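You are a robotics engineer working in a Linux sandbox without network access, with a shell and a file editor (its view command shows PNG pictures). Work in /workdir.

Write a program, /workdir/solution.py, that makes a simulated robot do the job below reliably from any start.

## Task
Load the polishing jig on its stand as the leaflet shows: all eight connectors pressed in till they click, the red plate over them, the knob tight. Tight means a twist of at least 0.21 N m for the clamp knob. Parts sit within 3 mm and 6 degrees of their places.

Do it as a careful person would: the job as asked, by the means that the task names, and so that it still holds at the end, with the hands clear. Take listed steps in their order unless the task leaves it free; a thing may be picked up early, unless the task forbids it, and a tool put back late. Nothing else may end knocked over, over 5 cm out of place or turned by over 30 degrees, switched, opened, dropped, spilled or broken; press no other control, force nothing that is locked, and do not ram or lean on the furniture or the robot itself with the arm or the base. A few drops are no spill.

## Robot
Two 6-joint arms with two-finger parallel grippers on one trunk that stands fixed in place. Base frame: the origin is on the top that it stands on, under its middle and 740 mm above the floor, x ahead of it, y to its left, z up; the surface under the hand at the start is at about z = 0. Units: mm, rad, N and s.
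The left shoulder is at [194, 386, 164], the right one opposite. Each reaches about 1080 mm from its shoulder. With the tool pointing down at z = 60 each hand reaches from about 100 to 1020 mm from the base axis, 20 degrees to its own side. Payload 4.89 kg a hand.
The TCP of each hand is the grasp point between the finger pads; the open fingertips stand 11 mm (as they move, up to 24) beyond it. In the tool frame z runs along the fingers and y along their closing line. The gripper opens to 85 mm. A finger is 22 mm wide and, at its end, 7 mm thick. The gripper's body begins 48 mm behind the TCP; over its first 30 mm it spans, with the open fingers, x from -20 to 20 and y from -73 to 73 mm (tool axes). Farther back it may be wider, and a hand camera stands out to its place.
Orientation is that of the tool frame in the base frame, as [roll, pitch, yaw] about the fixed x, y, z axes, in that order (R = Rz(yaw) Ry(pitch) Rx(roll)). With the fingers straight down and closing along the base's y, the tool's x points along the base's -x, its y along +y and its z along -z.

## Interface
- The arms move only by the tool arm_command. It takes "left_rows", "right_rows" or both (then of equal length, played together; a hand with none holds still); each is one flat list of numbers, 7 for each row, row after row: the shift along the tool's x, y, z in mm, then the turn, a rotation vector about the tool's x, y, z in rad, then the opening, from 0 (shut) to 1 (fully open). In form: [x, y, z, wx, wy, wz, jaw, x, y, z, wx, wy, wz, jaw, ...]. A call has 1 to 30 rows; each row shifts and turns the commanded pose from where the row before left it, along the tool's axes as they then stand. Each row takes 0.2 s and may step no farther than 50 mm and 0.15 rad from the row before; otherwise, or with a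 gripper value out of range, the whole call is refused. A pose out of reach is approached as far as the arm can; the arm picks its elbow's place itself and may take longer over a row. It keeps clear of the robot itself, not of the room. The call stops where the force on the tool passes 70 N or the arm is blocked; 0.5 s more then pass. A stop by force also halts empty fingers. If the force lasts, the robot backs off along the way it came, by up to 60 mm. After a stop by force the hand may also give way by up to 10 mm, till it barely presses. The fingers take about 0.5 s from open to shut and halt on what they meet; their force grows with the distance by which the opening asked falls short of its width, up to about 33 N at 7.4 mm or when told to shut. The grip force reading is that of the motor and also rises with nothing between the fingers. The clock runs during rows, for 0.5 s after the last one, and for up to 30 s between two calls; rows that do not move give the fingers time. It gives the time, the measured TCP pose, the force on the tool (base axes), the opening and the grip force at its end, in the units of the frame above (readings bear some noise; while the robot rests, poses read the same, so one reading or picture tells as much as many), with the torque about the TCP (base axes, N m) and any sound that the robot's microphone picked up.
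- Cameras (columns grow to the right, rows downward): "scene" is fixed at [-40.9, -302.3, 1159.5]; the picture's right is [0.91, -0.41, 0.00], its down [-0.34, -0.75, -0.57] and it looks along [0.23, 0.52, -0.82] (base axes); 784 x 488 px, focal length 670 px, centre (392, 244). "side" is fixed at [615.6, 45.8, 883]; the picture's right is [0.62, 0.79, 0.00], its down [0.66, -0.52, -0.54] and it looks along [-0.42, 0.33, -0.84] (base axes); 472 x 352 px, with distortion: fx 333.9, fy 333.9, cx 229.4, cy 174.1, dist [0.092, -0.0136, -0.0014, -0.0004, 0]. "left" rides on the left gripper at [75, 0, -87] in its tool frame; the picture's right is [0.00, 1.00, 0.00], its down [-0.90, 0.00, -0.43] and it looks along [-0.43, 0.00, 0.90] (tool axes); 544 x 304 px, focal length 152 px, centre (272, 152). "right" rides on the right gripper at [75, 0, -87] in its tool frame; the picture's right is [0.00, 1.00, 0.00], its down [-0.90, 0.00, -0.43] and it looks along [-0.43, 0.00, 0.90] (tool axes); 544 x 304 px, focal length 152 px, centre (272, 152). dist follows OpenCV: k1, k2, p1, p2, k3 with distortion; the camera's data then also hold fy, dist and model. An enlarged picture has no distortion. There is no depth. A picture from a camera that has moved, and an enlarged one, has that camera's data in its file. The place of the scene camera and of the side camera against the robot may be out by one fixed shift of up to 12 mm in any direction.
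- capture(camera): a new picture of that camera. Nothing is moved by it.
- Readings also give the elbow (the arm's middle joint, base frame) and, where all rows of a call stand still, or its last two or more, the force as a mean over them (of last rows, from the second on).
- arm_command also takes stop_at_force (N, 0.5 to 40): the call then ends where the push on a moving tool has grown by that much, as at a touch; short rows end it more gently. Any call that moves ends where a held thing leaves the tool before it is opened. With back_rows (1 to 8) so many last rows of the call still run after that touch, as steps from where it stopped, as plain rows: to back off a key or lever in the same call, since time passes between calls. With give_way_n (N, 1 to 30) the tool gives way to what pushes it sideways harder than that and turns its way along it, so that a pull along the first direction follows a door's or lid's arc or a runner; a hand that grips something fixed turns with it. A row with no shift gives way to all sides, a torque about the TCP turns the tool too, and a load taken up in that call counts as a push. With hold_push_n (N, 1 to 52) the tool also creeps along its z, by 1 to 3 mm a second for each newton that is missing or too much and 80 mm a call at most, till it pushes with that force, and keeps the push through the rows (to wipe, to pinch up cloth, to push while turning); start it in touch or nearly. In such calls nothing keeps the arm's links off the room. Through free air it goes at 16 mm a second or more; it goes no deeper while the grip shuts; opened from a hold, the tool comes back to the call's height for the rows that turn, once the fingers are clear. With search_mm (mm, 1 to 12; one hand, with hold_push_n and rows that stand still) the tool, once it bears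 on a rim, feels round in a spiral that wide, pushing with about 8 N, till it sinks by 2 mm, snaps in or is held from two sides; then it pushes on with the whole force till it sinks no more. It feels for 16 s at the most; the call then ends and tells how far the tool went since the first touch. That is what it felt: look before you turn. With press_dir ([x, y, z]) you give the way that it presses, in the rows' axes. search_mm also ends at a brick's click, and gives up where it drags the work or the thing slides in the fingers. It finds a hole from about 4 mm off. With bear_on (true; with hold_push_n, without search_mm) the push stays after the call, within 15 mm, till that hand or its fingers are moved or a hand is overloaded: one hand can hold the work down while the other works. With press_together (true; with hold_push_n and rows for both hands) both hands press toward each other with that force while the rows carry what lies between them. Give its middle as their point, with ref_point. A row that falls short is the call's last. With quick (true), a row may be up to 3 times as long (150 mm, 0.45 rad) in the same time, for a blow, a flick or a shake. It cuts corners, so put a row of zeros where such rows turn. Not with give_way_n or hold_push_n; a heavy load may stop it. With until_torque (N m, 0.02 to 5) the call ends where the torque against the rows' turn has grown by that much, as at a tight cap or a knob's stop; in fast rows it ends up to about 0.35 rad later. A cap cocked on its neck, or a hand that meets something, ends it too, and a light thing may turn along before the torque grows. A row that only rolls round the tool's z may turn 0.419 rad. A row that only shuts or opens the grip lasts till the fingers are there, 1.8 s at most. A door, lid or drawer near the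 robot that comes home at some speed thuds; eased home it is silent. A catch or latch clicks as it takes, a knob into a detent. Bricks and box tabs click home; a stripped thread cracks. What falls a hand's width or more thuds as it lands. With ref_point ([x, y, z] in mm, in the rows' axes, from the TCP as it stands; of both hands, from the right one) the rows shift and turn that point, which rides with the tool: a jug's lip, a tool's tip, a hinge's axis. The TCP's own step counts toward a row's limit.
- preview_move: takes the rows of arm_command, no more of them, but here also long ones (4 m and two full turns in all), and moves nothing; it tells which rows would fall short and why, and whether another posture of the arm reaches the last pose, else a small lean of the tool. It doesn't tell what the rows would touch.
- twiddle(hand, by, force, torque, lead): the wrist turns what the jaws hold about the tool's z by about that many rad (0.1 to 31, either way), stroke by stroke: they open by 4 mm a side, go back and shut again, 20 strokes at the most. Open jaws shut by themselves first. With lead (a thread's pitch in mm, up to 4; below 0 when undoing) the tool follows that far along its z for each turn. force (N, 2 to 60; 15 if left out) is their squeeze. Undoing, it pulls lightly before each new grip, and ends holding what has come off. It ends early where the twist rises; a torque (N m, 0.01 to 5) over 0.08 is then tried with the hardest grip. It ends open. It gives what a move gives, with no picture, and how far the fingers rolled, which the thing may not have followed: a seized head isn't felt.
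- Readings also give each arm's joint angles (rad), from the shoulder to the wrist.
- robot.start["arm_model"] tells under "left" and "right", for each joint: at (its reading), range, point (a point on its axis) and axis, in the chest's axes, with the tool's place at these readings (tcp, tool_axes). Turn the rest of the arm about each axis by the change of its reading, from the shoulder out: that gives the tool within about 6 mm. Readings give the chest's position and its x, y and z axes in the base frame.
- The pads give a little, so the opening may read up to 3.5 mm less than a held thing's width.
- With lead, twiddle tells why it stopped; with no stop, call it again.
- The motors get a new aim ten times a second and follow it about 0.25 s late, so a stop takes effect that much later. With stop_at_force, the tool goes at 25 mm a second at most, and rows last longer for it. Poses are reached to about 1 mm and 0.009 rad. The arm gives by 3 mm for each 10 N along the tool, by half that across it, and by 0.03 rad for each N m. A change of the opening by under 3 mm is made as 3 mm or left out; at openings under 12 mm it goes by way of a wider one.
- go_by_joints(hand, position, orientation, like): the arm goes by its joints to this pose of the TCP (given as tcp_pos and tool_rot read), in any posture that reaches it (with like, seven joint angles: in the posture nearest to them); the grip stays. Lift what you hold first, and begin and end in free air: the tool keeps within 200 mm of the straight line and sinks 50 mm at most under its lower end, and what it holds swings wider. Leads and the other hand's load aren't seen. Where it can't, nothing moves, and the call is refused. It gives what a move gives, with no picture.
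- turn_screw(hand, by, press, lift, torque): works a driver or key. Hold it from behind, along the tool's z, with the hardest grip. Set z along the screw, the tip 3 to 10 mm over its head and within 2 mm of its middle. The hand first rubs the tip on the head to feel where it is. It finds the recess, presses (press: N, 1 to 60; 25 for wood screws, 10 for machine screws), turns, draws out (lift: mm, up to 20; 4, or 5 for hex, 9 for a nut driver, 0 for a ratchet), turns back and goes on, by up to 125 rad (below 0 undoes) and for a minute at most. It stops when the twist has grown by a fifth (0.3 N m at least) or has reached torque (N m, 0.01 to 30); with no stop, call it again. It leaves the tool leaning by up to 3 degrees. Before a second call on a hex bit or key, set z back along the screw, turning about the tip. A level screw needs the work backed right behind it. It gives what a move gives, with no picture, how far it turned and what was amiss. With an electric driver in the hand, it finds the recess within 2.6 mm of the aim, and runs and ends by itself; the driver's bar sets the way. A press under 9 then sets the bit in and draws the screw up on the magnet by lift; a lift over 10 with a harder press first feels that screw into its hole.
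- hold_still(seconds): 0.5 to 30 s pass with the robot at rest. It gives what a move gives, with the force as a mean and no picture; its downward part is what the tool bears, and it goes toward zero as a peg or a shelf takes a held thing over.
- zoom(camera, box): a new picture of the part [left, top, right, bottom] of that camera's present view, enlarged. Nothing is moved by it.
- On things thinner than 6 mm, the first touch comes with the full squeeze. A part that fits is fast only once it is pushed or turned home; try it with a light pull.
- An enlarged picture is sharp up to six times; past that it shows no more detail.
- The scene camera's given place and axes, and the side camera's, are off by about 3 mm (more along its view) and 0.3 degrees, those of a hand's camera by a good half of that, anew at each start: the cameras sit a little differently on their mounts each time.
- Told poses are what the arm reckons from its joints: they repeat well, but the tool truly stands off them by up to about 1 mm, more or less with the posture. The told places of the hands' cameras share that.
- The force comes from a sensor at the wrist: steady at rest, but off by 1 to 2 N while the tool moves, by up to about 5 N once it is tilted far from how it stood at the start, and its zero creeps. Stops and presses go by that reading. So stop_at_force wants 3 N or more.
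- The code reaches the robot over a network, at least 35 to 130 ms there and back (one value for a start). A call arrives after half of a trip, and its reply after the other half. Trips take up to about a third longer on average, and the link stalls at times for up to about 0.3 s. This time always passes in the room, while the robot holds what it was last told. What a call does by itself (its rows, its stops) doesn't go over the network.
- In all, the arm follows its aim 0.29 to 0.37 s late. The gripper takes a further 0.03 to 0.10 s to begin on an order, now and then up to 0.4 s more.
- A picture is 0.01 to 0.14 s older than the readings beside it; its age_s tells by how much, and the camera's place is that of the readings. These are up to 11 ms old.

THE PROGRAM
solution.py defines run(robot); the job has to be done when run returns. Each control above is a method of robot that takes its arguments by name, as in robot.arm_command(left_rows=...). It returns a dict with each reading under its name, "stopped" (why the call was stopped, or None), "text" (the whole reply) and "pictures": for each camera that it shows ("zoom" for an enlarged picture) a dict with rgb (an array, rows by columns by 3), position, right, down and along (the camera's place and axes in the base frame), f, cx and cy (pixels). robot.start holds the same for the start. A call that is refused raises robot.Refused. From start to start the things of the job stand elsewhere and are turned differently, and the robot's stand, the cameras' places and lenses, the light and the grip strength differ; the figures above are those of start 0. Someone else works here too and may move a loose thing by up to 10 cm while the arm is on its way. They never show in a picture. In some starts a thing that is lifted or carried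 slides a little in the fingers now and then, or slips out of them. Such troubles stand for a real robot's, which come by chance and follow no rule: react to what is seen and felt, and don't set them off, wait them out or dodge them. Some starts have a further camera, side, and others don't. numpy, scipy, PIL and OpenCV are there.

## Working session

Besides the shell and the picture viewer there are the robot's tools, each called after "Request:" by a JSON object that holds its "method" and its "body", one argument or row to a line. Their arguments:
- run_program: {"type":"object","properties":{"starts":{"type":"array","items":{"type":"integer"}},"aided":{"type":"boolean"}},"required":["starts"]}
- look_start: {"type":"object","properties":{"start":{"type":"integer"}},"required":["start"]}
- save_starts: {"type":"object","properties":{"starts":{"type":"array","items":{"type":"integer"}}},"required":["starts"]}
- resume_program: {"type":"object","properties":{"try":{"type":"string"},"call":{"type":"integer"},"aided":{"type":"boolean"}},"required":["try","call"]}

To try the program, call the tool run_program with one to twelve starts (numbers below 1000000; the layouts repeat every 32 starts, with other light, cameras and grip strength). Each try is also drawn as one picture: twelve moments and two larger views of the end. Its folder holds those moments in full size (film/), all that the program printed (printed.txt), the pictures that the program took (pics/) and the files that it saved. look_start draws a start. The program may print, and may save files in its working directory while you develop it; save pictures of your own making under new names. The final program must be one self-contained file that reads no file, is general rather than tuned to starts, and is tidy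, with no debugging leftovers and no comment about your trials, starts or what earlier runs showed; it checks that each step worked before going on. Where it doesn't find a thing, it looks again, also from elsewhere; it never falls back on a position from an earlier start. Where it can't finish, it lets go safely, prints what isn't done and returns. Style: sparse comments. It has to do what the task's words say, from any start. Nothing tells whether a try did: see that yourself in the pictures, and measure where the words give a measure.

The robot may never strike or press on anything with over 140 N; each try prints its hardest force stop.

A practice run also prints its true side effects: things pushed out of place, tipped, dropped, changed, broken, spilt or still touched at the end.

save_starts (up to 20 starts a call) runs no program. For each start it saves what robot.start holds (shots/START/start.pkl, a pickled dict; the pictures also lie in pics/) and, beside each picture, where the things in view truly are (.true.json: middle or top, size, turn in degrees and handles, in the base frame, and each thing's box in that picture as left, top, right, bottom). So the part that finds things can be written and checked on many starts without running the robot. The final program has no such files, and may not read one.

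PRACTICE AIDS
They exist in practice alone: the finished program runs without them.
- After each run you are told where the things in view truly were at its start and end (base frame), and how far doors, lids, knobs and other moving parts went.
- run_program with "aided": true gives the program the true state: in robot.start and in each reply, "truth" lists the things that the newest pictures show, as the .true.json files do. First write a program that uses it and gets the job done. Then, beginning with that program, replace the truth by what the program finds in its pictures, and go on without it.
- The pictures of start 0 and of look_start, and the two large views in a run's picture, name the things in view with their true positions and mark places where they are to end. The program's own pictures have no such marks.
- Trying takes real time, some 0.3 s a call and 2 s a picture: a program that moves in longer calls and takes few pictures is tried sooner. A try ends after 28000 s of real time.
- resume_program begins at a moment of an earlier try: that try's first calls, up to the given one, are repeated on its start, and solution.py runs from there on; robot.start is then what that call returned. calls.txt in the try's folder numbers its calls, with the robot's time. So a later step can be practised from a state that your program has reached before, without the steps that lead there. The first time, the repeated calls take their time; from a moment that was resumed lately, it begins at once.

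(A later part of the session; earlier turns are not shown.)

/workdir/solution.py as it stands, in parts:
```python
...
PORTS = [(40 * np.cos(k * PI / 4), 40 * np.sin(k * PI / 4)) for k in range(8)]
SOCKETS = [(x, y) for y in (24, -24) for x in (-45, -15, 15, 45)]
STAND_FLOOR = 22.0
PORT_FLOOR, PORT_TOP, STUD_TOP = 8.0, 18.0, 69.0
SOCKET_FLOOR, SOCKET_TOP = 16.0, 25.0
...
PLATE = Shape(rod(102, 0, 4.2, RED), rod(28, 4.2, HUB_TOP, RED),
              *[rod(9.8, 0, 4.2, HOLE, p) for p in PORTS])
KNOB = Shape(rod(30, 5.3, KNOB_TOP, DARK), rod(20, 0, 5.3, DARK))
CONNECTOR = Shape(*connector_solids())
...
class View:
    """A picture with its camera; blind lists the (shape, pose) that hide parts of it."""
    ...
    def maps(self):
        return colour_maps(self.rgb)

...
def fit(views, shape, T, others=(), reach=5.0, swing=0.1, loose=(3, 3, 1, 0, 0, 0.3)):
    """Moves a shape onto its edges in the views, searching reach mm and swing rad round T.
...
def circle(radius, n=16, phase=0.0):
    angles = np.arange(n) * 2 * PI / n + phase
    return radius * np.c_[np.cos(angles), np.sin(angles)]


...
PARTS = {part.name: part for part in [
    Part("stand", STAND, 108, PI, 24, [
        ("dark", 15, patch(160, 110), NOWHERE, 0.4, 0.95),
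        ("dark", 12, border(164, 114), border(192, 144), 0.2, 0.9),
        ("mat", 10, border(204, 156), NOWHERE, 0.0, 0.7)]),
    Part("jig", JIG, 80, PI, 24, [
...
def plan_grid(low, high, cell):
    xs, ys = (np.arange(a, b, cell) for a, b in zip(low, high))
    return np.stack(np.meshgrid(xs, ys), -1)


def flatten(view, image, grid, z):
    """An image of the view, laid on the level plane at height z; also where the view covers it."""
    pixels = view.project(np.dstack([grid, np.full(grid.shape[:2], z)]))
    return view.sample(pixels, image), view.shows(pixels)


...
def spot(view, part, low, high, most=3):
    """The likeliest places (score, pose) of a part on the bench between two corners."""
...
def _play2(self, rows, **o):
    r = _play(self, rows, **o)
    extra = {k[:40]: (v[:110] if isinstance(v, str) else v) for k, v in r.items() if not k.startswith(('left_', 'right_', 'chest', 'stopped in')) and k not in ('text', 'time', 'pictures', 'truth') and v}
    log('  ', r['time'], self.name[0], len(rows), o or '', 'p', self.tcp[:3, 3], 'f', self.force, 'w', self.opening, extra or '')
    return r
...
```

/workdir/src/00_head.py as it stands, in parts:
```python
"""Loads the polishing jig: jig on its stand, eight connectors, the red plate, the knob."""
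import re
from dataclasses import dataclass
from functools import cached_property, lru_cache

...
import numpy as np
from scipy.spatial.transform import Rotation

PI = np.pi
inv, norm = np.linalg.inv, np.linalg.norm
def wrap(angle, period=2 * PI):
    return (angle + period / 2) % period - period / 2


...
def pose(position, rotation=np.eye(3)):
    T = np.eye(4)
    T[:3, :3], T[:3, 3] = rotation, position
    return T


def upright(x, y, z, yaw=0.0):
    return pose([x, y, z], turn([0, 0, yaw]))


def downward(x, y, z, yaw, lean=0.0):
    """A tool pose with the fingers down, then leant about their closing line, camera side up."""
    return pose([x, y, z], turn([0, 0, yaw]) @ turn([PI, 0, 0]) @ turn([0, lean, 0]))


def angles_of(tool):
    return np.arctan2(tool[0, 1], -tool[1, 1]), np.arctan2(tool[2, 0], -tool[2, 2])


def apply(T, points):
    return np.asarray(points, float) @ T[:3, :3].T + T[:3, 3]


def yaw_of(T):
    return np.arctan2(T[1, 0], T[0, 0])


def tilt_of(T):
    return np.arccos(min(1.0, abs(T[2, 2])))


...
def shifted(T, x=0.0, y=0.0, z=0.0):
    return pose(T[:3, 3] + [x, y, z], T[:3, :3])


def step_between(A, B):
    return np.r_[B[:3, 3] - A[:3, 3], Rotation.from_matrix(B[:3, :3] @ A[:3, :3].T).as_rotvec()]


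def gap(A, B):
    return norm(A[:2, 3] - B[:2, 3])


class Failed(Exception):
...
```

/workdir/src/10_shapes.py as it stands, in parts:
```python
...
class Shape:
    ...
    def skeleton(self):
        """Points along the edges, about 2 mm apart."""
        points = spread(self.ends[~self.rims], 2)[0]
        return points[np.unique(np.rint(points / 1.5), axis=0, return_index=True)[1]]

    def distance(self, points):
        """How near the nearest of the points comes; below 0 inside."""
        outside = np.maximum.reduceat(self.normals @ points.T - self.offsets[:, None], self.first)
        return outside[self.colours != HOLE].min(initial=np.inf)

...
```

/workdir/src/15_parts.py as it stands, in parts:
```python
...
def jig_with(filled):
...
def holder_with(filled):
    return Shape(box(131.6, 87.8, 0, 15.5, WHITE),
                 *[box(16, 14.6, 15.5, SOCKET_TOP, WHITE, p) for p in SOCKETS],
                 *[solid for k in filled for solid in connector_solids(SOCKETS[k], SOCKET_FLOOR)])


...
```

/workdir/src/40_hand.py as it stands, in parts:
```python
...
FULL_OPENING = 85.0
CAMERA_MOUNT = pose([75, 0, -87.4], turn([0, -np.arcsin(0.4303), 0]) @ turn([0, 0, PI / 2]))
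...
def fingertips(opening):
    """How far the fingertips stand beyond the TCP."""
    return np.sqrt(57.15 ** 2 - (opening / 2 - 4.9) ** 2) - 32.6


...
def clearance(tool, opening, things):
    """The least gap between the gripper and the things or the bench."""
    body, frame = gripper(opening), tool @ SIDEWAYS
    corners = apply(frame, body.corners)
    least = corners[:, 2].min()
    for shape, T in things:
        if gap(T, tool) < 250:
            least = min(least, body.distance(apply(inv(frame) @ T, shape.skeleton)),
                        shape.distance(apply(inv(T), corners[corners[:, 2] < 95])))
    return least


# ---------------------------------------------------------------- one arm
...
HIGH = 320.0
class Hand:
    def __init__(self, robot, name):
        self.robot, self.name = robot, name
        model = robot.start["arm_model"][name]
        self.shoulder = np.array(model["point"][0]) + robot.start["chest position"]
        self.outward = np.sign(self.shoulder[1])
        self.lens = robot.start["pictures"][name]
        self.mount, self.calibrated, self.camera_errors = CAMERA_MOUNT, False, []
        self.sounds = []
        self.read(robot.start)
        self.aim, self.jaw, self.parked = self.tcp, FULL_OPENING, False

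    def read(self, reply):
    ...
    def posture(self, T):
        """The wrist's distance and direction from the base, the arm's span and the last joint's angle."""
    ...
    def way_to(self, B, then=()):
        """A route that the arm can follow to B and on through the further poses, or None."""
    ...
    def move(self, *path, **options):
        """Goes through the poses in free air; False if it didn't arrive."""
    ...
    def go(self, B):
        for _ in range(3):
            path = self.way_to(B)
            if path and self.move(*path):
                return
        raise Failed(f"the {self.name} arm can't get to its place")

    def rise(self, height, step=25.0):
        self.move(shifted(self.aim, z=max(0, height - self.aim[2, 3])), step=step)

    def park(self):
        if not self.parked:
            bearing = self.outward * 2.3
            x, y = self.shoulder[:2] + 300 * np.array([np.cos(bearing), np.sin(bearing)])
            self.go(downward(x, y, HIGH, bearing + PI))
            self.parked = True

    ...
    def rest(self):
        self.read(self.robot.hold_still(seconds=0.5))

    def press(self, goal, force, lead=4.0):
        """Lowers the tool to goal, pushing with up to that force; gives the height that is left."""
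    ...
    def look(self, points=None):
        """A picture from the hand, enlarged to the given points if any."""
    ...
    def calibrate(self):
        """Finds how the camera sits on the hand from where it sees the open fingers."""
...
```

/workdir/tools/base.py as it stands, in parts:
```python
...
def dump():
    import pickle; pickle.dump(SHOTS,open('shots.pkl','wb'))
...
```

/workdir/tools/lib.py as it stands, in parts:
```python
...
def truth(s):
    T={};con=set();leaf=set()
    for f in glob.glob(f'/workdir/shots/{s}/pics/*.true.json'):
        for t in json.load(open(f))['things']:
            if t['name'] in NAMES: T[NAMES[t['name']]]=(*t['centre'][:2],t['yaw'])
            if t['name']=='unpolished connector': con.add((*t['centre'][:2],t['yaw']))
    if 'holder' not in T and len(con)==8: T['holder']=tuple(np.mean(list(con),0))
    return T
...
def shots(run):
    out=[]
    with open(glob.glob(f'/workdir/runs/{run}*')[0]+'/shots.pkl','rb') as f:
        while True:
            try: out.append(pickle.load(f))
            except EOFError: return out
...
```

```bash
cd /workdir; python3 - <<'E'
s=open('src/40_hand.py').read()
s=s.replace('''            short = re.findall(r"row (\\d+)", self.robot.preview_move(**{self.name + "_rows": rows})["text"])
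            if not short:
                return path
            if max(map(int, short)) >= len(path):
                break''','''            text = self.robot.preview_move(**{self.name + "_rows": rows})["text"]
            if "short" not in text:
                return path
            if "no clear posture" in text:
                break''')
s=s.replace('''    for shape, T in things:
        if gap(T, tool) < 250:
            least = min(least, body.distance(apply(inv(frame) @ T, shape.skeleton)),
                        shape.distance(apply(inv(T), corners[corners[:, 2] < 95])))
    return least''','''    for shape, T in things:
        if gap(T, tool) < 220:
            points = shape.skeleton[shape.skeleton @ T[2, :3] + T[2, 3] > corners[:, 2].min() - 5]
            if len(points):
                least = min(least, body.distance(apply(inv(frame) @ T, points)),
                            shape.distance(apply(inv(T), corners[corners[:, 2] < 95])))
    return least''')
open('src/40_hand.py','w').write(s)
s=open('src/00_head.py').read().replace('import re\n','')
open('src/00_head.py','w').write(s)
E
cat > src/50_plan.py <<'E'


# ---------------------------------------------------------------- choosing how to hold a part

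TRAVEL = 106.0
LEANS = np.array([0, 0.1, -0.1, 0.2, -0.2, 0.3, -0.3, 0.4, -0.4, 0.5, -0.5, 0.65, -0.65])


@dataclass
class Grip:
    """A part is pinched at a height on its axis, that deep in the pads, with the pads above lowest."""
    shape: Shape
    width: int
    slack: int
    height: float
    depth: float
    lowest: float
    turns: int
    symmetry: int

    def tool(self, i, lean):
        height = max(self.height, self.lowest + self.depth * np.cos(lean) + 11 * abs(np.sin(lean)))
        pinch = downward(0, 0, height, i * 2 * PI / self.turns, lean)
        return pinch @ pose([0, 0, self.depth - fingertips(self.width)])


GRIPS = dict(jig=Grip(jig_with(()), 18, 10, 27, 7, 11, 24, 2),
             connector=Grip(CONNECTOR, 9, 5, 23, 6, 12.5, 4, 2),
             plate=Grip(PLATE, 28, 10, 16, 8, 7.5, 24, 8),
             knob=Grip(KNOB, 30, 10, 14, 8.5, 4, 24, 24))


def hover(tool, part):
    return shifted(tool, z=TRAVEL - part[2, 3])


class Site:
    """A pose of a part among other things, and what each way to hold it there costs each hand."""

    def __init__(self, bench, grip, T, things, key=None):
        self.grip, self.T, self.key = grip, T, key
        self.cost = {hand: np.full((grip.turns, len(LEANS)), np.inf) for hand in bench.hands}
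        for i, n in np.ndindex(grip.turns, len(LEANS)):
            tool = self.tool(i, n)
            strains = [hand.strain(tool) + hand.strain(hover(tool, T)) / 2 for hand in bench.hands]
            if min(strains) == np.inf:
                continue
            room = min(clearance(tool, grip.width, things),
                       clearance(tool, grip.width + grip.slack, things))
            if room > 0.5:
                common = abs(LEANS[n]) / 2 + 0.08 * max(0, 3 - room) + bench.crowding(tool)
                for hand, strain in zip(bench.hands, strains):
                    self.cost[hand][i, n] = common + strain

    def tool(self, i, n):
        return self.T @ self.grip.tool(i, LEANS[n])

    def least(self):
        return min(cost.min() for cost in self.cost.values())


@dataclass
class Plan:
    """grasp is the tool's pose on the part, spin the part's turn from its target's pose."""
    hand: Hand
    source: Site
    target: Site
    grasp: np.ndarray
    spin: np.ndarray


def cheapest(hand, sources, targets):
    """(cost, source, its turn, target, its turn, lean) of the best way from a source to a target."""
    best = (np.inf,)
    for a, b in product(sources, targets):
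        i, j = np.indices((a.grip.turns,) * 2)
        alike = (i - j) * a.grip.symmetry % a.grip.turns == 0
        costs = np.where(alike[..., None], a.cost[hand][:, None] + b.cost[hand], np.inf)
        if costs.min() < best[0]:
            i, j, n = np.unravel_index(costs.argmin(), costs.shape)
            best = (costs.min(), a, i, b, j, n)
    return best
E
sed -i 's/^from functools import cached_property, lru_cache/from functools import cached_property, lru_cache\nfrom itertools import product/' src/00_head.py
cat > src/60_bench.py <<'E'


# ---------------------------------------------------------------- what is known of the bench

BENCH_LOW, BENCH_HIGH, BENCH_CELL = (-80, -640), (640, 960), 5
BENCH = plan_grid(BENCH_LOW, BENCH_HIGH, BENCH_CELL)
BULK = np.array([[75, 0, -100, 35], [0, 0, -70, 65], [0, 0, -160, 50], [0, 0, -242, 65]])
FLAT = (3, 3, 1, 0, 0, 0.3)


class Bench:
    def __init__(self, robot):
        self.robot = robot
        self.hands = [Hand(robot, "left"), Hand(robot, "right")]
        self.active = None
        self.where = {}
        self.sockets, self.ports = EIGHT, ()
        self.bare = np.zeros(BENCH.shape[:2], bool)
        self.room = np.zeros(BENCH.shape[:2])

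    def shape(self, name):
        if name == "jig":
            return jig_with(self.ports)
        return holder_with(self.sockets) if name == "holder" else PARTS[name].shape

    def things(self, *but):
        return [(self.shape(name), T) for name, T in self.where.items() if name not in but]

    def use(self, hand):
        for other in self.hands:
            if other is not hand:
                other.park()
        self.active = hand

    def note_bare(self, view):
        layer, covered = flatten(view, view.maps["mat"], BENCH, 0)
        self.bare |= covered & (layer > 0.6)
        self.map_room()
        return view

    def map_room(self):
        free = self.bare.copy()
        for name, T in self.where.items():
            free |= norm(BENCH - T[:2, 3], axis=2) < PARTS[name].radius + 10
        free = cv2.medianBlur(free.astype(np.uint8), 5)
        self.room = BENCH_CELL * (distance_transform_edt(free) - distance_transform_edt(1 - free))

    def room_at(self, points):
        """How far the points lie inside the ground on which nothing unknown stands."""
        i, j = np.rint((points[..., :2] - BENCH_LOW) / BENCH_CELL).astype(int).T
        return self.room[np.clip(j, 0, len(self.room) - 1), np.clip(i, 0, self.room.shape[1] - 1)]

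    def crowding(self, tool):
        """How deep the hand's bulk reaches in over unknown things, such as the leaflets."""
        points = apply(tool, BULK[:, :3])
        feared = np.minimum(300, 3 * (BULK[:, 3] - self.room_at(points)))
        return max(0, (feared - points[:, 2]).max()) / 800

    def scene(self):
        return self.note_bare(View(self.robot.capture(camera="scene")["pictures"]["scene"]))

    def overlook(self, T):
        """Brings a hand high over a place, its camera facing it; None if neither can."""
        options = []
        for hand, swing, beyond in product(self.hands, (0, 1.2, -1.2), (40, -40, 120)):
            reach = gap(T, pose(hand.shoulder))
            radius, bearing = np.clip(reach + beyond, 290, 760), hand.bearing(T[:3, 3])
            x, y = hand.shoulder[:2] + radius * np.array([np.cos(bearing), np.sin(bearing)])
            tool = downward(x, y, HIGH - 20, bearing + PI + swing)
            cost = gap(tool @ CAMERA_MOUNT, T) + reach / 5 + 100 * (hand is not self.active)
            options.append((cost, hand, tool))
        for _, hand, tool in sorted(options, key=lambda option: option[0])[:12]:
            self.use(hand)
            if path := hand.way_to(tool):
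                if hand.move(*path):
                    if not hand.calibrated:
                        hand.calibrate()
                    return hand
        return None

    def outlooks(self):
        """Ever more wide pictures: from the fixed camera, then from the hands."""
        yield self.scene()
        for y in (400, 0, -350, 750):
            if hand := self.overlook(upright(280, y, 0)):
                hand.grip(FULL_OPENING)
                yield self.note_bare(hand.look())
        self.use(None)
        yield self.scene()

    def match(self, view, name, T, reach=5.0, swing=0.1):
        loose = FLAT if name != "knob" else (3, 3, 0, 0, 0, 0)
        found = fit([view], self.shape(name), T, self.things(name), reach, swing * (name != "knob"), loose)
        found.score *= min(1, found.count / 40)
        note('  match', name, getattr(view, 'n', ''), found)  # dbg
        return found

    def close_look(self, hand, name, T):
        corners = apply(T, self.shape(name).corners)
        return hand.look(np.vstack([corners + [6, 6, 0], corners - [6, 6, 0]]))

    def inspect(self, name, guess):
        """Looks for a part from above a guess at its place."""
        part, hand = PARTS[name], self.overlook(guess)
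        if hand is None:
            return None
        wide = self.note_bare(hand.look())
        for _, T in spot(wide, part, guess[:2, 3] - 70, guess[:2, 3] + 70, 2):
            if self.taken(name, T):
                continue
            view = self.close_look(hand, name, T)
            T = next((T for _, T in spot(view, part, T[:2, 3] - 15, T[:2, 3] + 15, 1)), T)
            yaws = (0, -PI / 12, PI / 12) if name == "plate" else (0,)
            found = max((self.match(view, name, T @ upright(0, 0, 0, yaw), 6, 0.14) for yaw in yaws),
                        key=lambda f: f.score)
            if found.score > 0.55:
                return found.T
        return None

    def taken(self, name, T):
        return any(gap(T, other) < min(PARTS[key].radius, 55) for key, other in self.where.items() if key != name)

    def find(self, name):
        known = self.where.pop(name, None)
        T = None if known is None else self.inspect(name, known)
        for view in self.outlooks() if T is None else ():
            guesses = [g for score, g in spot(view, PARTS[name], (-20, -520), (560, 900), 6)
                       if score > 0.15 and not self.taken(name, g)]
            T = next((T for g in guesses[:3] if (T := self.inspect(name, g)) is not None), None)
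            if T is not None:
                break
        if T is None:
            raise Failed(f"the {name} can't be found")
        if known is not None and abs(wrap(yaw_of(T) - yaw_of(known))) > PI / 2:
            T = T @ upright(0, 0, 0, PI)
        self.where[name] = T
        self.map_room()
        note('FOUND', name, T)  # dbg

    def confirm(self, hand, name):
        """Measures a part anew from where the hand is; False if it isn't where it was."""
        found = self.match(self.close_look(hand, name, self.where[name]), name, self.where[name], 4, 0.05)
        if found.score > 0.65:
            self.where[name] = found.T
        return found.score > 0.65

    def plan(self, sources, targets):
        """The cheapest way from a source to a target that the arm confirms it can go, or None."""
        confirmed = set()
        for _ in range(150):
            ways = [(cheapest(hand, sources, targets), hand) for hand in self.hands]
            way, hand = min(ways, key=lambda w: w[0][0] + 0.25 * (w[1] is not self.active))
            if way[0] == np.inf:
                return None
            _, a, i, b, j, n = way
            self.use(hand)
            for site, k in ((b, j), (a, i)):
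                if (hand, site, k, n) not in confirmed and not hand.can_work(site.tool(k, n), site.T):
                    site.cost[hand][k, n] = np.inf
                    note('  out of reach', hand.name, site.key, k, LEANS[n], np.array(hand.posture(site.tool(k, n))))  # dbg
                    break
                confirmed.add((hand, site, k, n))
            else:
                note('PLAN', hand.name, a.key, i, '->', b.key, j, 'lean', LEANS[n], 'cost', a.cost[hand][i, n], b.cost[hand][j, n])  # dbg
                spin = upright(0, 0, 0, (j - i) * 2 * PI / a.grip.turns)
                return Plan(hand, a, b, a.grip.tool(i, LEANS[n]), spin)
        return None
E
cat > src/70_job.py <<'E'


# ---------------------------------------------------------------- the job

FEELERS = np.vstack([[0, 0], circle(0.9, 6), circle(1.8, 10, 0.3)])
TIGHT = 0.3


class Job(Bench):
    def pick(self, plan, T):
        """Takes the part at T up to the travel height; gives its pose in the hand, or None."""
        hand, grip = plan.hand, plan.source.grip
        tool = T @ plan.grasp
        hand.grip(grip.width + grip.slack + 2)
        hand.move(hover(tool, T))
        if hand.move(shifted(tool, z=4), step=5, stop_at_force=8) and hand.move(tool):
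            hand.grip(0)
            hand.rest()
            held = inv(hand.tcp) @ T
            held[1, 3] = 0
            note('  gripped', hand.opening, held)  # dbg
            if abs(hand.opening - grip.width + 0.5) < 2:
                hand.aim = hand.tcp
                hand.move(shifted(hand.aim, z=12), step=4)
                hand.move(hover(tool, T), step=20)
                return held
        self.let_go(hand, grip, hover(tool, T))
        return None

    def let_go(self, hand, grip, above):
        hand.grip(grip.width + grip.slack)
        hand.move(shifted(hand.aim, z=25), step=8)
        hand.rise(above[2, 3])

    def in_hand(self, hand, name, held):
        """The held part's pose in the hand as the camera shows it now."""
        shape = GRIPS[name].shape
        corners = apply(hand.aim @ held, shape.corners)
        view = hand.look(np.vstack([corners + 6, corners - 6]))
        loose = (2, 2, 1, 0.05, 0.05, 0.1 * (name != "knob"))
        found = fit([view], shape, hand.tcp @ held, self.things(), 3, 0.05 * (name in ("jig", "plate")), loose)
        note('  in hand', name, view.n, step_between(held, inv(hand.tcp) @ found.T) * [1, 1, 1, 57.3, 57.3, 57.3], found.score, found.count)  # dbg
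        return inv(hand.tcp) @ found.T if found.score > 0.6 and name in ("jig", "plate") else held

    def feel_in(self, hand, goal, entry, force):
        """Lowers a held part into its seat, trying round about where it stands on the rim."""
        hand.move(shifted(goal, z=entry + 6), step=5, stop_at_force=6)
        for x, y in FEELERS:
            hand.move(shifted(goal, x, y, entry + 2.5), step=3)
            left = hand.press(shifted(goal, x, y), force)
            note('  pressed', x, y, 'left', left, hand.sounds)  # dbg
            if left < entry - 3:
                return shifted(goal, x, y)
        return None

    def carry(self, name, seat, base):
        """Brings a part over its seat, a pose in the frame of base; gives the hand and its goal."""
        grip = GRIPS[name]
        for _ in range(4):
            self.find(name)
            source = Site(self, grip, self.where[name], self.things())
            target = Site(self, grip, self.where[base] @ seat, [*self.things(name), (grip.shape, self.where[base] @ seat)])
            plan = self.plan([source], [target])
            if plan is None:
                raise Failed(f"neither arm can bring the {name} to its place")
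            hand = plan.hand
            self.prepare(hand, target.T)
            hand.go(hover(target.T @ plan.spin @ plan.grasp, target.T))
            self.confirm(hand, base)
            hand.go(hover(source.T @ plan.grasp, source.T))
            if not self.confirm(hand, name):
                continue
            held = self.pick(plan, self.where[name])
            if held is None:
                continue
            del self.where[name]
            self.in_hand(hand, name, held)  # dbg
            place = self.where[base] @ seat @ plan.spin
            hand.go(hover(place @ inv(held), place))
            return hand, place, self.in_hand(hand, name, held)
        raise Failed(f"the {name} can't be picked up")

    def prepare(self, hand, near):
        if not hand.calibrated:
            self.overlook(near)

    def set_down(self, name, seat, base, entry):
        hand, place, held = self.carry(name, seat, base)
        goal = self.feel_in(hand, place @ inv(held), entry, 9)
        if goal is None:
            raise Failed(f"the {name} doesn't go into its place")
        self.let_go(hand, GRIPS[name], hover(goal, place))
        self.where[name] = place
        if not self.confirm(hand, name):
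            raise Failed(f"the {name} isn't in its place")

    def load_connector(self):
        grip, holder, jig = GRIPS["connector"], self.where["holder"], self.where["jig"]
        sources = [Site(self, grip, holder @ pose([*SOCKETS[k], SOCKET_FLOOR]),
                        [*self.things("holder"), (holder_with(without(self.sockets, k)), holder)], k)
                   for k in self.sockets]
        targets = [Site(self, grip, jig @ pose([*PORTS[k], PORT_FLOOR]), self.things(), k)
                   for k in EIGHT if k not in self.ports]
        targets.sort(key=lambda site: -site.least())
        plan = next((plan for target in targets if (plan := self.plan(sources, [target]))), None)
        if plan is None:
            raise Failed("neither arm can bring a connector to a free port")
        hand, socket, port = plan.hand, plan.source.key, plan.target.key
        self.prepare(hand, holder)
        hand.go(hover(plan.source.T @ plan.grasp, plan.source.T))
        if not self.confirm(hand, "holder"):
            return self.find("holder")
        held = self.pick(plan, self.where["holder"] @ pose([*SOCKETS[socket], SOCKET_FLOOR]))
        if held is None:
            return self.find("holder")
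        self.sockets = without(self.sockets, socket)
        self.in_hand(hand, "connector", held)  # dbg
        seat = pose([*PORTS[port], PORT_FLOOR]) @ plan.spin
        hand.go(hover(jig @ seat @ inv(held), jig @ seat))
        self.confirm(hand, "jig")
        self.in_hand(hand, "connector", held)  # dbg
        place = self.where["jig"] @ seat
        hand.sounds = []
        goal = self.feel_in(hand, place @ inv(held), PORT_TOP - PORT_FLOOR, 12)
        if goal is None:
            raise Failed("a connector doesn't go into its port")
        for force in (25, 42):
            if not hand.sounds:
                left = hand.press(goal, force)
                note('  pressed', force, left, hand.sounds)  # dbg
        self.let_go(hand, grip, hover(goal, place))
        self.ports = tuple(sorted({*self.ports, port}))

    def screw_knob(self):
        hand, place, held = self.carry("knob", pose([0, 0, STUD_TOP - 5.5]), "jig")
        goal = self.feel_in(hand, place @ inv(held), 5.5, 5)
        if goal is None:
            raise Failed("the knob doesn't go onto the stud")
        explore_knob(self, hand, place, held)  # dbg

    def work(self):
        for hand in self.hands:
            hand.rise(HIGH)
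        self.use(None)
        self.find("stand")
        self.set_down("jig", pose([0, 0, STAND_FLOOR]), "stand", STAND_TOP - STAND_FLOOR)
        self.find("holder")
        for _ in range(14):
            if len(self.ports) < 8:
                self.load_connector()
        self.set_down("plate", pose([0, 0, POST_TOP]), "jig", STUD_TOP - POST_TOP)
        self.screw_knob()


def without(keys, key):
    return tuple(k for k in keys if k != key)


def run(robot):
    job = Job(robot)
    try:
        job.work()
    except Failed as reason:
        print("Not done:", reason)
E
python3 - <<'E'
s=open('/workdir/src/40_hand.py').read()
s=s.replace('''    # Moves
''','''    def can_work(self, tool, part):
        """Whether the arm gets down to a pose from the travel height, with some play."""
        inward = self.shoulder[:2] - tool[:2, 3]
        play = 4 * inward / norm(inward)
        then = [shifted(tool, z=30), shifted(tool, *play, -5), shifted(tool, *-play)]
        return self.way_to(hover(tool, part), then) is not None

    # Moves
''')
open('/workdir/src/40_hand.py','w').write(s)
s=open('/workdir/src/00_head.py').read().replace('from scipy.spatial','from scipy.ndimage import distance_transform_edt\nfrom scipy.spatial')
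open('/workdir/src/00_head.py','w').write(s)
E
cat > tools/dbg.py <<'E'


import pickle as _pk, time as _time
np.set_printoptions(suppress=True, linewidth=200, precision=2)
SHOTS = []
_T0 = _time.time()
def _fmt(x):
    if isinstance(x, Fit): return f"{_fmt(x.T)} sc {x.score:.2f} n {x.count}"
    if isinstance(x, np.ndarray) and x.shape == (4, 4): return f"[{x[0,3]:.1f} {x[1,3]:.1f} {x[2,3]:.1f} y{np.degrees(yaw_of(x)):.1f} t{np.degrees(tilt_of(x)):.1f}]"
    if isinstance(x, np.ndarray) and x.ndim == 1: return '[' + ' '.join(f'{v:.2f}' if abs(v) < 10 else f'{v:.1f}' for v in x) + ']'
    return round(float(x), 2) if isinstance(x, (float, np.floating)) else x
def note(*a):
    with open('log.txt', 'a') as f: print(*map(_fmt, a), file=f)
_look = Hand.look
def _look2(self, *a, **k):
    v = _look(self, *a, **k)
    d = dict(rgb=v.rgb, f=v.f, cx=v.centre[0], cy=v.centre[1], frame=v.frame, tcp=self.tcp, w=self.opening, hand=self.name, t=self.time, mount=self.mount)
    with open('shots.pkl', 'ab') as f: _pk.dump(d, f)
    SHOTS.append(1); v.n = len(SHOTS) - 1
    return v
Hand.look = _look2
_read = Hand.read
def _read2(self, r):
    _read(self, r); self.time = r['time']
    extra = {k[:40]: (v[:150].replace('stopped in ', '').replace('the force on the tool changed by as much as was asked; the commanded pose now lies', 'FORCE')[:110] if isinstance(v, str) else v) for k, v in r.items() if not k.startswith(('left_', 'right_', 'chest', 'stopped in', 'left j', 'right j')) and k not in ('text', 'time', 'pictures', 'truth', 'arm_model') and v}
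    note('!' if extra else '.', r['time'], self.name[0], self.tcp[:3, 3], 'f', self.force, 'tq', self.torque, 'w', self.opening, extra or '')
    return r
Hand.read = _read2
_cal = Hand.calibrate
def _cal2(self):
    _cal(self); note('CAL', self.name, self.calibrated, self.mount[:3, 3] - CAMERA_MOUNT[:3, 3])
Hand.calibrate = _cal2
_run = run
def run(robot):
    try: _run(robot)
    finally: note('REAL', _time.time() - _T0)
E
cat > exp1.py <<'E'


def explore_knob(job, hand, place, held):
    axis = place[:3, 3]; start = hand.aim
    def at(a, dz): return shifted(pose(axis) @ upright(0, 0, 0, -a) @ pose(-axis) @ start, z=dz)
    total, a, half = 0, 0, .9
    hand.rest(); zero = hand.torque.copy()
    for n in range(30):
        dz = lambda t: -min(PITCH * t / 2 / PI + .5, 8.5)
        steps = np.linspace(0, half - a, 14)[1:]
        ok = hand.play([at(a + s, dz(total + s)) for s in steps], swing=.2, until_torque=.1)
        turned = -wrap(angles_of(hand.tcp)[0] - angles_of(start)[0]) - a
        total += turned; a += turned
        note('STROKE', n, total, hand.torque - zero, hand.force)
        if not ok and total > 10: break
        hand.grip(39); hand.move(*[at(s, dz(total)) for s in np.linspace(a, -half, 7)[1:]], swing=.15); a = -half; hand.grip(0)
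    hand.rest()
    hand.grip(39); hand.move(*[at(s, dz(total)) for s in np.linspace(a, -half, 7)[1:]], swing=.15); a = -half; hand.rest(); zero = hand.torque.copy(); hand.grip(0)
    for n in range(40):
        a += .04; hand.play([at(a, dz(total))] * 3)
        note('CREEP', a + half, -wrap(angles_of(hand.tcp)[0] - angles_of(start)[0]) + half, hand.torque - zero, hand.force, hand.sounds)
    hand.grip(39); hand.rise(250); hand.look(apply(job.where['jig'], jig_with(EIGHT).corners))
E
cat > build.sh <<'E'
#!/bin/bash
# build.sh [final]
cd /workdir
if [ "$1" = final ]; then cat src/*.py | grep -v '# dbg$' > solution.py; else cat src/*.py tools/dbg.py $1 > solution.py; fi
python3 -m py_compile solution.py
E
chmod +x build.sh; ./build.sh exp1.py
cat >> tools/lib.py <<'E'
def note(*a): pass
E
cat > tools/t_plan.py <<'E'
import sys; sys.path.insert(0,'/workdir/tools')
from lib import *
st=pickle.load(open('/workdir/out/stands.pkl','rb'))
class R: pass
Hand.can_work=lambda *a:True; Hand.park=lambda s:None
for s in map(int,sys.argv[1:]) if sys.argv[1:] else range(32):
    r=R(); r.start=pickle.load(open(f'/workdir/shots/{s}/start.pkl','rb')); T=truth(s); t=time.time()
    j=Job(r); j.room[:]=200
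    j.where['stand']=upright(*st[s][:2],0,3*PI/4 if s in(4,14,17) else PI/2)
    for k,v in T.items(): j.where[k]=upright(*v[:2],0,np.radians(v[2]))
    out=[]
    def show(p): 
        if p is None: return 'NONE'
        c=cheapest(p.hand,[p.source],[p.target]); return f"{p.hand.name[0]}{'' if p.target.key is None else p.target.key}:{LEANS[c[-1]]:+.1f}/{c[0]:.2f}"
    def carry(name,seat,base):
        g=GRIPS[name]; B=j.where[base]@seat
        p=j.plan([Site(j,g,j.where[name],j.things())],[Site(j,g,B,[*j.things(name),(g.shape,B)])]); j.where[name]=B; out.append(name[0].upper()+show(p))
    carry('jig',pose([0,0,22]),'stand')
    for _ in range(8):
        grip,holder,jig=GRIPS['connector'],j.where['holder'],j.where['jig']
        sources=[Site(j,grip,holder@pose([*SOCKETS[k],SOCKET_FLOOR]),[*j.things('holder'),(holder_with(without(j.sockets,k)),holder)],k) for k in j.sockets]
        targets=[Site(j,grip,jig@pose([*PORTS[k],PORT_FLOOR]),j.things(),k) for k in EIGHT if k not in j.ports]
        targets.sort(key=lambda x:-x.least())
        p=next((p for x in targets if (p:=j.plan(sources,[x]))),None); out.append(show(p))
        if p is None: break
        j.sockets=without(j.sockets,p.source.key); j.ports=tuple(sorted({*j.ports,p.target.key}))
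    carry('plate',pose([0,0,33]),'jig'); carry('knob',pose([0,0,63.5]),'jig')
    print(s,*out,round(time.time()-t),flush=True)
E
(python3 tools/t_plan.py $(seq 0 15) > out/p0.txt &  python3 tools/t_plan.py $(seq 16 31) > out/p1.txt; wait); cat out/p0.txt out/p1.txt
```

```text
0 JNONE r2:+0.0/0.08 r4:+0.0/0.02 r3:+0.1/0.12 r0:+0.0/0.02 r1:+0.0/0.12 r7:+0.0/0.03 r6:+0.0/0.13 r5:+0.0/0.12 PNONE KNONE 43
1 JNONE l0:+0.0/0.02 l1:+0.0/0.07 l2:+0.0/0.13 l7:+0.0/0.07 l6:+0.0/0.13 l5:+0.0/0.02 l4:+0.1/0.12 l3:+0.0/0.12 PNONE KNONE 35
2 JNONE r2:-0.2/0.32 r1:-0.2/0.45 l0:-0.1/0.16 l3:-0.2/0.37 l4:-0.1/0.31 l5:+0.0/0.12 l6:+0.1/0.15 l7:+0.0/0.14 PNONE KNONE 29
3 JNONE r2:-0.1/0.25 r1:-0.2/0.36 l0:-0.1/0.16 l5:+0.0/0.08 l6:+0.1/0.15 l7:+0.0/0.14 l4:+0.2/0.32 r3:+0.0/0.16 PNONE KNONE 18
4 JNONE l2:+0.0/0.09 l1:+0.0/0.01 l0:-0.1/0.11 l3:+0.0/0.01 l4:+0.0/0.11 l5:+0.0/0.09 l6:+0.0/0.12 l7:+0.0/0.12 PNONE KNONE 27
5 JNONE r1:-0.2/0.30 r2:-0.1/0.25 l0:-0.1/0.18 l5:+0.0/0.10 l6:+0.1/0.15 l7:+0.0/0.16 l4:+0.2/0.34 r3:+0.0/0.15 PNONE KNONE 20
6 JNONE l3:-0.1/0.18 l2:+0.2/0.30 l4:+0.0/0.16 l6:+0.0/0.07 l5:+0.0/0.12 l1:+0.0/0.05 l0:+0.1/0.12 l7:+0.0/0.14 PNONE KNONE 18
7 JNONE r1:-0.1/0.13 r2:+0.0/0.13 l0:+0.1/0.13 l7:+0.0/0.05 l6:+0.0/0.14 l5:+0.0/0.04 l4:+0.0/0.14 l3:+0.1/0.15 PNONE KNONE 34
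8 JNONE r1:-0.1/0.12 r2:+0.0/0.13 r0:-0.1/0.37 r7:-0.1/0.18 r6:+0.0/0.21 r5:+0.0/0.02 r4:-0.1/0.12 r3:+0.0/0.12 PNONE KNONE 32
9 JNONE r1:-0.2/0.27 r2:-0.1/0.23 l0:-0.1/0.24 l5:+0.0/0.12 l6:+0.2/0.22 l7:+0.1/0.24 l4:+0.2/0.35 r3:+0.0/0.12 PNONE KNONE 42
10 JNONE r2:-0.1/0.28 r1:-0.2/0.39 l0:-0.1/0.16 r3:+0.0/0.08 r4:-0.1/0.12 r5:-0.1/0.27 r6:-0.2/0.33 l7:+0.0/0.14 PNONE KNONE 18
11 JNONE l3:-0.1/0.22 l2:+0.2/0.32 l4:+0.2/0.33 l6:-0.1/0.21 l5:-0.2/0.60 l1:-0.2/0.46 l0:-0.3/0.45 l7:+0.7/0.79 PNONE KNONE 27
12 JNONE r1:-0.1/0.13 r2:+0.0/0.13 l0:+0.1/0.13 l7:+0.1/0.14 l6:+0.2/0.26 r5:+0.0/0.01 r4:-0.1/0.11 r3:+0.0/0.11 PNONE KNONE 38
13 JNONE r1:-0.1/0.12 r0:-0.1/0.36 r2:+0.0/0.13 r7:-0.1/0.17 r6:+0.0/0.20 r5:+0.0/0.02 r4:-0.1/0.12 r3:+0.0/0.12 PNONE KNONE 21
14 JNONE l2:+0.0/0.08 l1:+0.0/0.01 l0:-0.1/0.11 l3:+0.0/0.01 l4:+0.0/0.11 l5:+0.0/0.08 l6:+0.0/0.12 l7:+0.0/0.12 PNONE KNONE 31
15 JNONE r2:-0.2/0.31 l1:-0.2/0.28 l0:-0.1/0.16 r3:-0.1/0.12 r4:-0.1/0.12 l5:+0.0/0.07 l6:+0.1/0.15 l7:+0.0/0.14 PNONE KNONE 33
16 JNONE r0:+0.0/0.04 r1:+0.0/0.08 r2:+0.0/0.13 r7:+0.0/0.09 r6:+0.0/0.13 r5:+0.0/0.02 r4:+0.0/0.12 r3:+0.1/0.12 PNONE KNONE 24
17 JNONE l2:+0.0/0.08 l1:+0.0/0.01 l0:-0.1/0.11 l3:+0.0/0.01 l4:+0.0/0.11 l5:+0.0/0.09 l6:+0.0/0.12 l7:+0.1/0.11 PNONE KNONE 19
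18 JNONE l0:+0.0/0.02 l1:+0.0/0.07 l2:+0.0/0.13 l4:+0.0/0.02 l3:+0.0/0.12 l7:+0.0/0.02 l6:+0.0/0.13 l5:+0.0/0.12 PNONE KNONE 26
19 JNONE r1:-0.1/0.13 r2:+0.0/0.13 l0:+0.1/0.13 l7:+0.0/0.06 l6:+0.0/0.14 l5:+0.0/0.04 l4:+0.0/0.15 l3:+0.1/0.20 PNONE KNONE 23
20 JNONE r1:+0.0/0.11 r2:+0.0/0.12 r0:-0.1/0.34 r7:-0.1/0.15 r6:+0.0/0.18 r5:+0.0/0.01 r4:-0.1/0.11 r3:+0.0/0.11 PNONE KNONE 29
21 JNONE r2:+0.0/0.08 r4:+0.0/0.01 r3:+0.1/0.11 r0:+0.0/0.01 r1:+0.0/0.11 r7:+0.0/0.08 r6:+0.0/0.12 r5:+0.0/0.11 PNONE KNONE 32
22 JNONE l1:-0.2/0.29 r2:-0.1/0.25 l0:-0.1/0.17 l5:+0.0/0.07 l6:+0.1/0.15 l7:+0.0/0.14 l4:+0.2/0.33 r3:+0.0/0.16 PNONE KNONE 25
23 JNONE r2:-0.1/0.24 r1:-0.2/0.34 l0:-0.1/0.20 l5:+0.0/0.12 l6:+0.1/0.12 l7:+0.0/0.15 l4:-0.2/0.34 r3:+0.0/0.14 PNONE KNONE 23
24 JNONE l3:+0.0/0.13 l2:+0.0/0.24 l4:+0.0/0.14 l6:+0.0/0.06 l5:+0.0/0.12 l7:+0.0/0.03 l0:+0.0/0.13 l1:+0.1/0.12 PNONE KNONE 27
25 JNONE l1:+0.0/0.11 l2:-0.1/0.34 l0:+0.0/0.12 l7:+0.0/0.06 l6:+0.1/0.11 l5:+0.0/0.04 l4:+0.0/0.12 l3:+0.1/0.12 PNONE KNONE 39
26 JNONE r2:-0.1/0.27 r1:-0.2/0.38 l0:-0.1/0.16 r3:+0.0/0.08 r4:-0.1/0.12 r5:-0.1/0.28 r6:-0.2/0.33 l7:+0.0/0.18 PNONE KNONE 43
27 JNONE l3:-0.1/0.23 l2:+0.2/0.31 l4:+0.0/0.17 l1:+0.0/0.04 l0:+0.1/0.13 l7:+0.2/0.23 l6:-0.2/0.29 l5:+0.2/0.51 PNONE KNONE 34
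28 JNONE l3:+0.2/0.28 l2:+0.3/0.40 l4:-0.2/0.38 l1:-0.2/0.35 l0:+0.3/0.38 l7:-0.4/0.48 l6:+0.4/0.49 l5:+0.7/0.78 PNONE KNONE 34
29 JNONE l1:+0.0/0.09 l2:-0.1/0.34 l0:+0.1/0.13 l7:+0.0/0.06 l6:+0.0/0.15 l5:+0.0/0.04 l4:+0.0/0.12 l3:+0.1/0.12 PNONE KNONE 20
30 JNONE l1:+0.0/0.12 l2:-0.1/0.36 l0:+0.1/0.12 l7:+0.0/0.02 l6:+0.0/0.15 l5:+0.0/0.05 l4:-0.1/0.16 l3:+0.1/0.29 PNONE KNONE 32
31 JNONE r2:-0.1/0.25 r1:-0.2/0.36 l0:-0.1/0.16 l5:+0.0/0.07 l6:+0.1/0.13 l7:+0.1/0.15 l4:+0.2/0.31 r3:+0.0/0.16 PNONE KNONE 40
```

```bash
cd /workdir; python3 - <<'E'
s=open('src/50_plan.py').read()
s=s.replace("clearance(tool, grip.width + grip.slack, things))","clearance(tool, grip.width + grip.slack, [*things, (grip.shape, T)]))")
open('src/50_plan.py','w').write(s)
s=open('src/70_job.py').read()
s=s.replace("self.where[name], self.things())","self.where[name], self.things(name))").replace("[*self.things(name), (grip.shape, self.where[base] @ seat)])","self.things(name))")
open('src/70_job.py','w').write(s)
s=open('tools/t_plan.py').read()
s=s.replace("j.where[name],j.things())","j.where[name],j.things(name))").replace("[*j.things(name),(g.shape,B)]","j.things(name)").replace("for _ in range(8):","j.ports=EIGHT if os.environ.get('NC') else ()\n    for _ in range(8-len(j.ports)):")
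open('tools/t_plan.py','w').write(s)
E
./build.sh exp1.py; export NC=1; (python3 tools/t_plan.py $(seq 0 15) > out/p0.txt &  python3 tools/t_plan.py $(seq 16 31) > out/p1.txt; wait); paste out/p0.txt out/p1.txt
```

```text
0 Jl:+0.0/0.00 Pl:+0.0/0.00 Kl:+0.0/0.00 22	16 Jl:+0.0/0.16 Pl:+0.0/0.02 Kl:+0.0/0.02 15
1 Jl:+0.0/0.01 Pl:+0.0/0.00 Kl:+0.0/0.00 38	17 Jl:+0.0/0.00 Pl:+0.0/0.02 Kl:-0.1/0.12 6
2 Jl:-0.1/0.17 Pl:-0.1/0.14 Kl:-0.1/0.14 24	18 Jr:+0.0/0.02 Pr:+0.0/0.00 Kl:+0.0/0.00 23
3 Jl:-0.1/0.18 Pl:-0.1/0.14 Kl:-0.1/0.16 11	19 Jl:+0.0/0.13 Pl:+0.0/0.02 Kl:+0.0/0.02 13
4 Jr:+0.0/0.02 Pr:+0.0/0.00 Kr:+0.0/0.00 17	20 Jl:+0.0/0.02 Pl:+0.0/0.00 Kl:-0.1/0.15 12
5 Jl:-0.1/0.23 Pl:-0.1/0.16 Kl:-0.1/0.16 11	21 Jl:+0.0/0.11 Pl:+0.0/0.01 Kl:+0.0/0.00 25
6 Jl:+0.0/0.02 Pl:+0.0/0.00 Kl:+0.0/0.01 13	22 Jl:-0.1/0.21 Pl:-0.1/0.15 Kl:-0.1/0.14 21
7 Jl:+0.0/0.04 Pl:+0.0/0.02 Kr:+0.0/0.05 21	23 Jl:-0.1/0.24 Pl:-0.1/0.17 Kl:-0.1/0.16 25
8 Jl:+0.0/0.03 Pl:+0.0/0.01 Kl:+0.0/0.01 12	24 Jl:+0.0/0.01 Pl:+0.0/0.00 Kl:+0.0/0.00 16
9 Jl:+0.2/0.25 Pl:-0.1/0.17 Kl:-0.1/0.17 21	25 Jl:+0.0/0.02 Pl:+0.0/0.01 Kr:+0.0/0.03 33
10 Jl:-0.1/0.17 Pl:-0.1/0.14 Kl:+0.2/0.26 7	26 Jl:-0.1/0.16 Pl:-0.1/0.14 Kl:+0.2/0.27 11
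11 Jl:+0.0/0.02 Pl:+0.0/0.00 Kl:+0.0/0.00 17	27 Jl:+0.0/0.02 Pl:+0.0/0.01 Kl:+0.0/0.01 14
12 Jl:+0.0/0.07 Pl:+0.0/0.02 Kl:+0.0/0.02 17	28 Jl:-0.1/0.22 Pl:+0.0/0.01 Kl:+0.0/0.01 11
13 Jl:+0.0/0.06 Pl:+0.0/0.03 Kl:+0.0/0.03 13	29 Jl:+0.0/0.02 Pl:+0.0/0.00 Kl:+0.0/0.01 10
14 Jl:+0.0/0.02 Pl:+0.0/0.00 KNONE 13	30 Jl:+0.0/0.03 Pl:+0.0/0.02 Kl:+0.0/0.02 21
15 Jl:-0.1/0.16 Pl:-0.1/0.14 Kl:-0.1/0.15 14	31 Jl:-0.1/0.21 Pl:-0.1/0.14 Kl:-0.1/0.14 11
```

Request:
{"method": "run_program", "body": {
  "starts": [1]
}}

```text
start 1: the program ran to its end; ended at 706 s after 650 calls; force stops 0; side effects: none; picture: runs/013_start1/film.png
truly, at the start (base frame, mm): eight-port jig middle [194.0, 74.0, 34.0], turned -111.0 degrees; hold-down plate middle [443.0, -192.0, 11.0], turned 173.0 degrees; clamp knob middle [293.0, -190.0, 10.0], turned -109.0 degrees; unpolished connector middle [256.0, -250.0, 44.0], turned -98.0 degrees; unpolished connector middle [252.0, -279.0, 44.0], turned -98.0 degrees; unpolished connector middle [248.0, -309.0, 44.0], turned -98.0 degrees; unpolished connector middle [244.0, -339.0, 44.0], turned -98.0 degrees; unpolished connector middle [304.0, -256.0, 44.0], turned -98.0 degrees; unpolished connector middle [300.0, -286.0, 44.0], turned -98.0 degrees; unpolished connector middle [296.0, -316.0, 44.0], turned -98.0 degrees; unpolished connector middle [291.0, -346.0, 44.0], turned -98.0 degrees; leaflet middle [624.0, -79.0, 133.0], turned -89.0 degrees; clamp bar middle [420.0, -625.0, 10.0], turned -89.0 degrees; plug saddle middle [340.0, -625.0, 18.0], turned -92.0 degrees; plug saddle middle [255.0, -625.0, 18.0], turned -88.0 degrees; leaflet middle [618.0, -870.0, 133.0], turned -90.0 degrees
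truly, at the end (base frame, mm): eight-port jig middle [300.0, -80.0, 56.0], turned -90.0 degrees; hold-down plate middle [300.0, -80.0, 67.0], turned -178.0 degrees; clamp knob middle [293.0, -190.0, 10.0], turned -109.0 degrees; unpolished connector middle [328.0, -52.0, 58.0], turned -89.0 degrees; unpolished connector middle [329.0, -108.0, 58.0], turned 90.0 degrees; unpolished connector middle [300.0, -120.0, 58.0], turned 91.0 degrees; unpolished connector middle [272.0, -109.0, 58.0], turned -90.0 degrees; unpolished connector middle [300.0, -40.0, 58.0], turned -90.0 degrees; unpolished connector middle [340.0, -80.0, 58.0], turned -89.0 degrees; unpolished connector middle [260.0, -81.0, 58.0], turned -90.0 degrees; unpolished connector middle [272.0, -52.0, 58.0], turned -90.0 degrees; connector holder middle [274.0, -298.0, 13.0], turned -98.0 degrees; leaflet middle [624.0, -79.0, 133.0], turned -89.0 degrees
Not done: the knob can't be picked up
```

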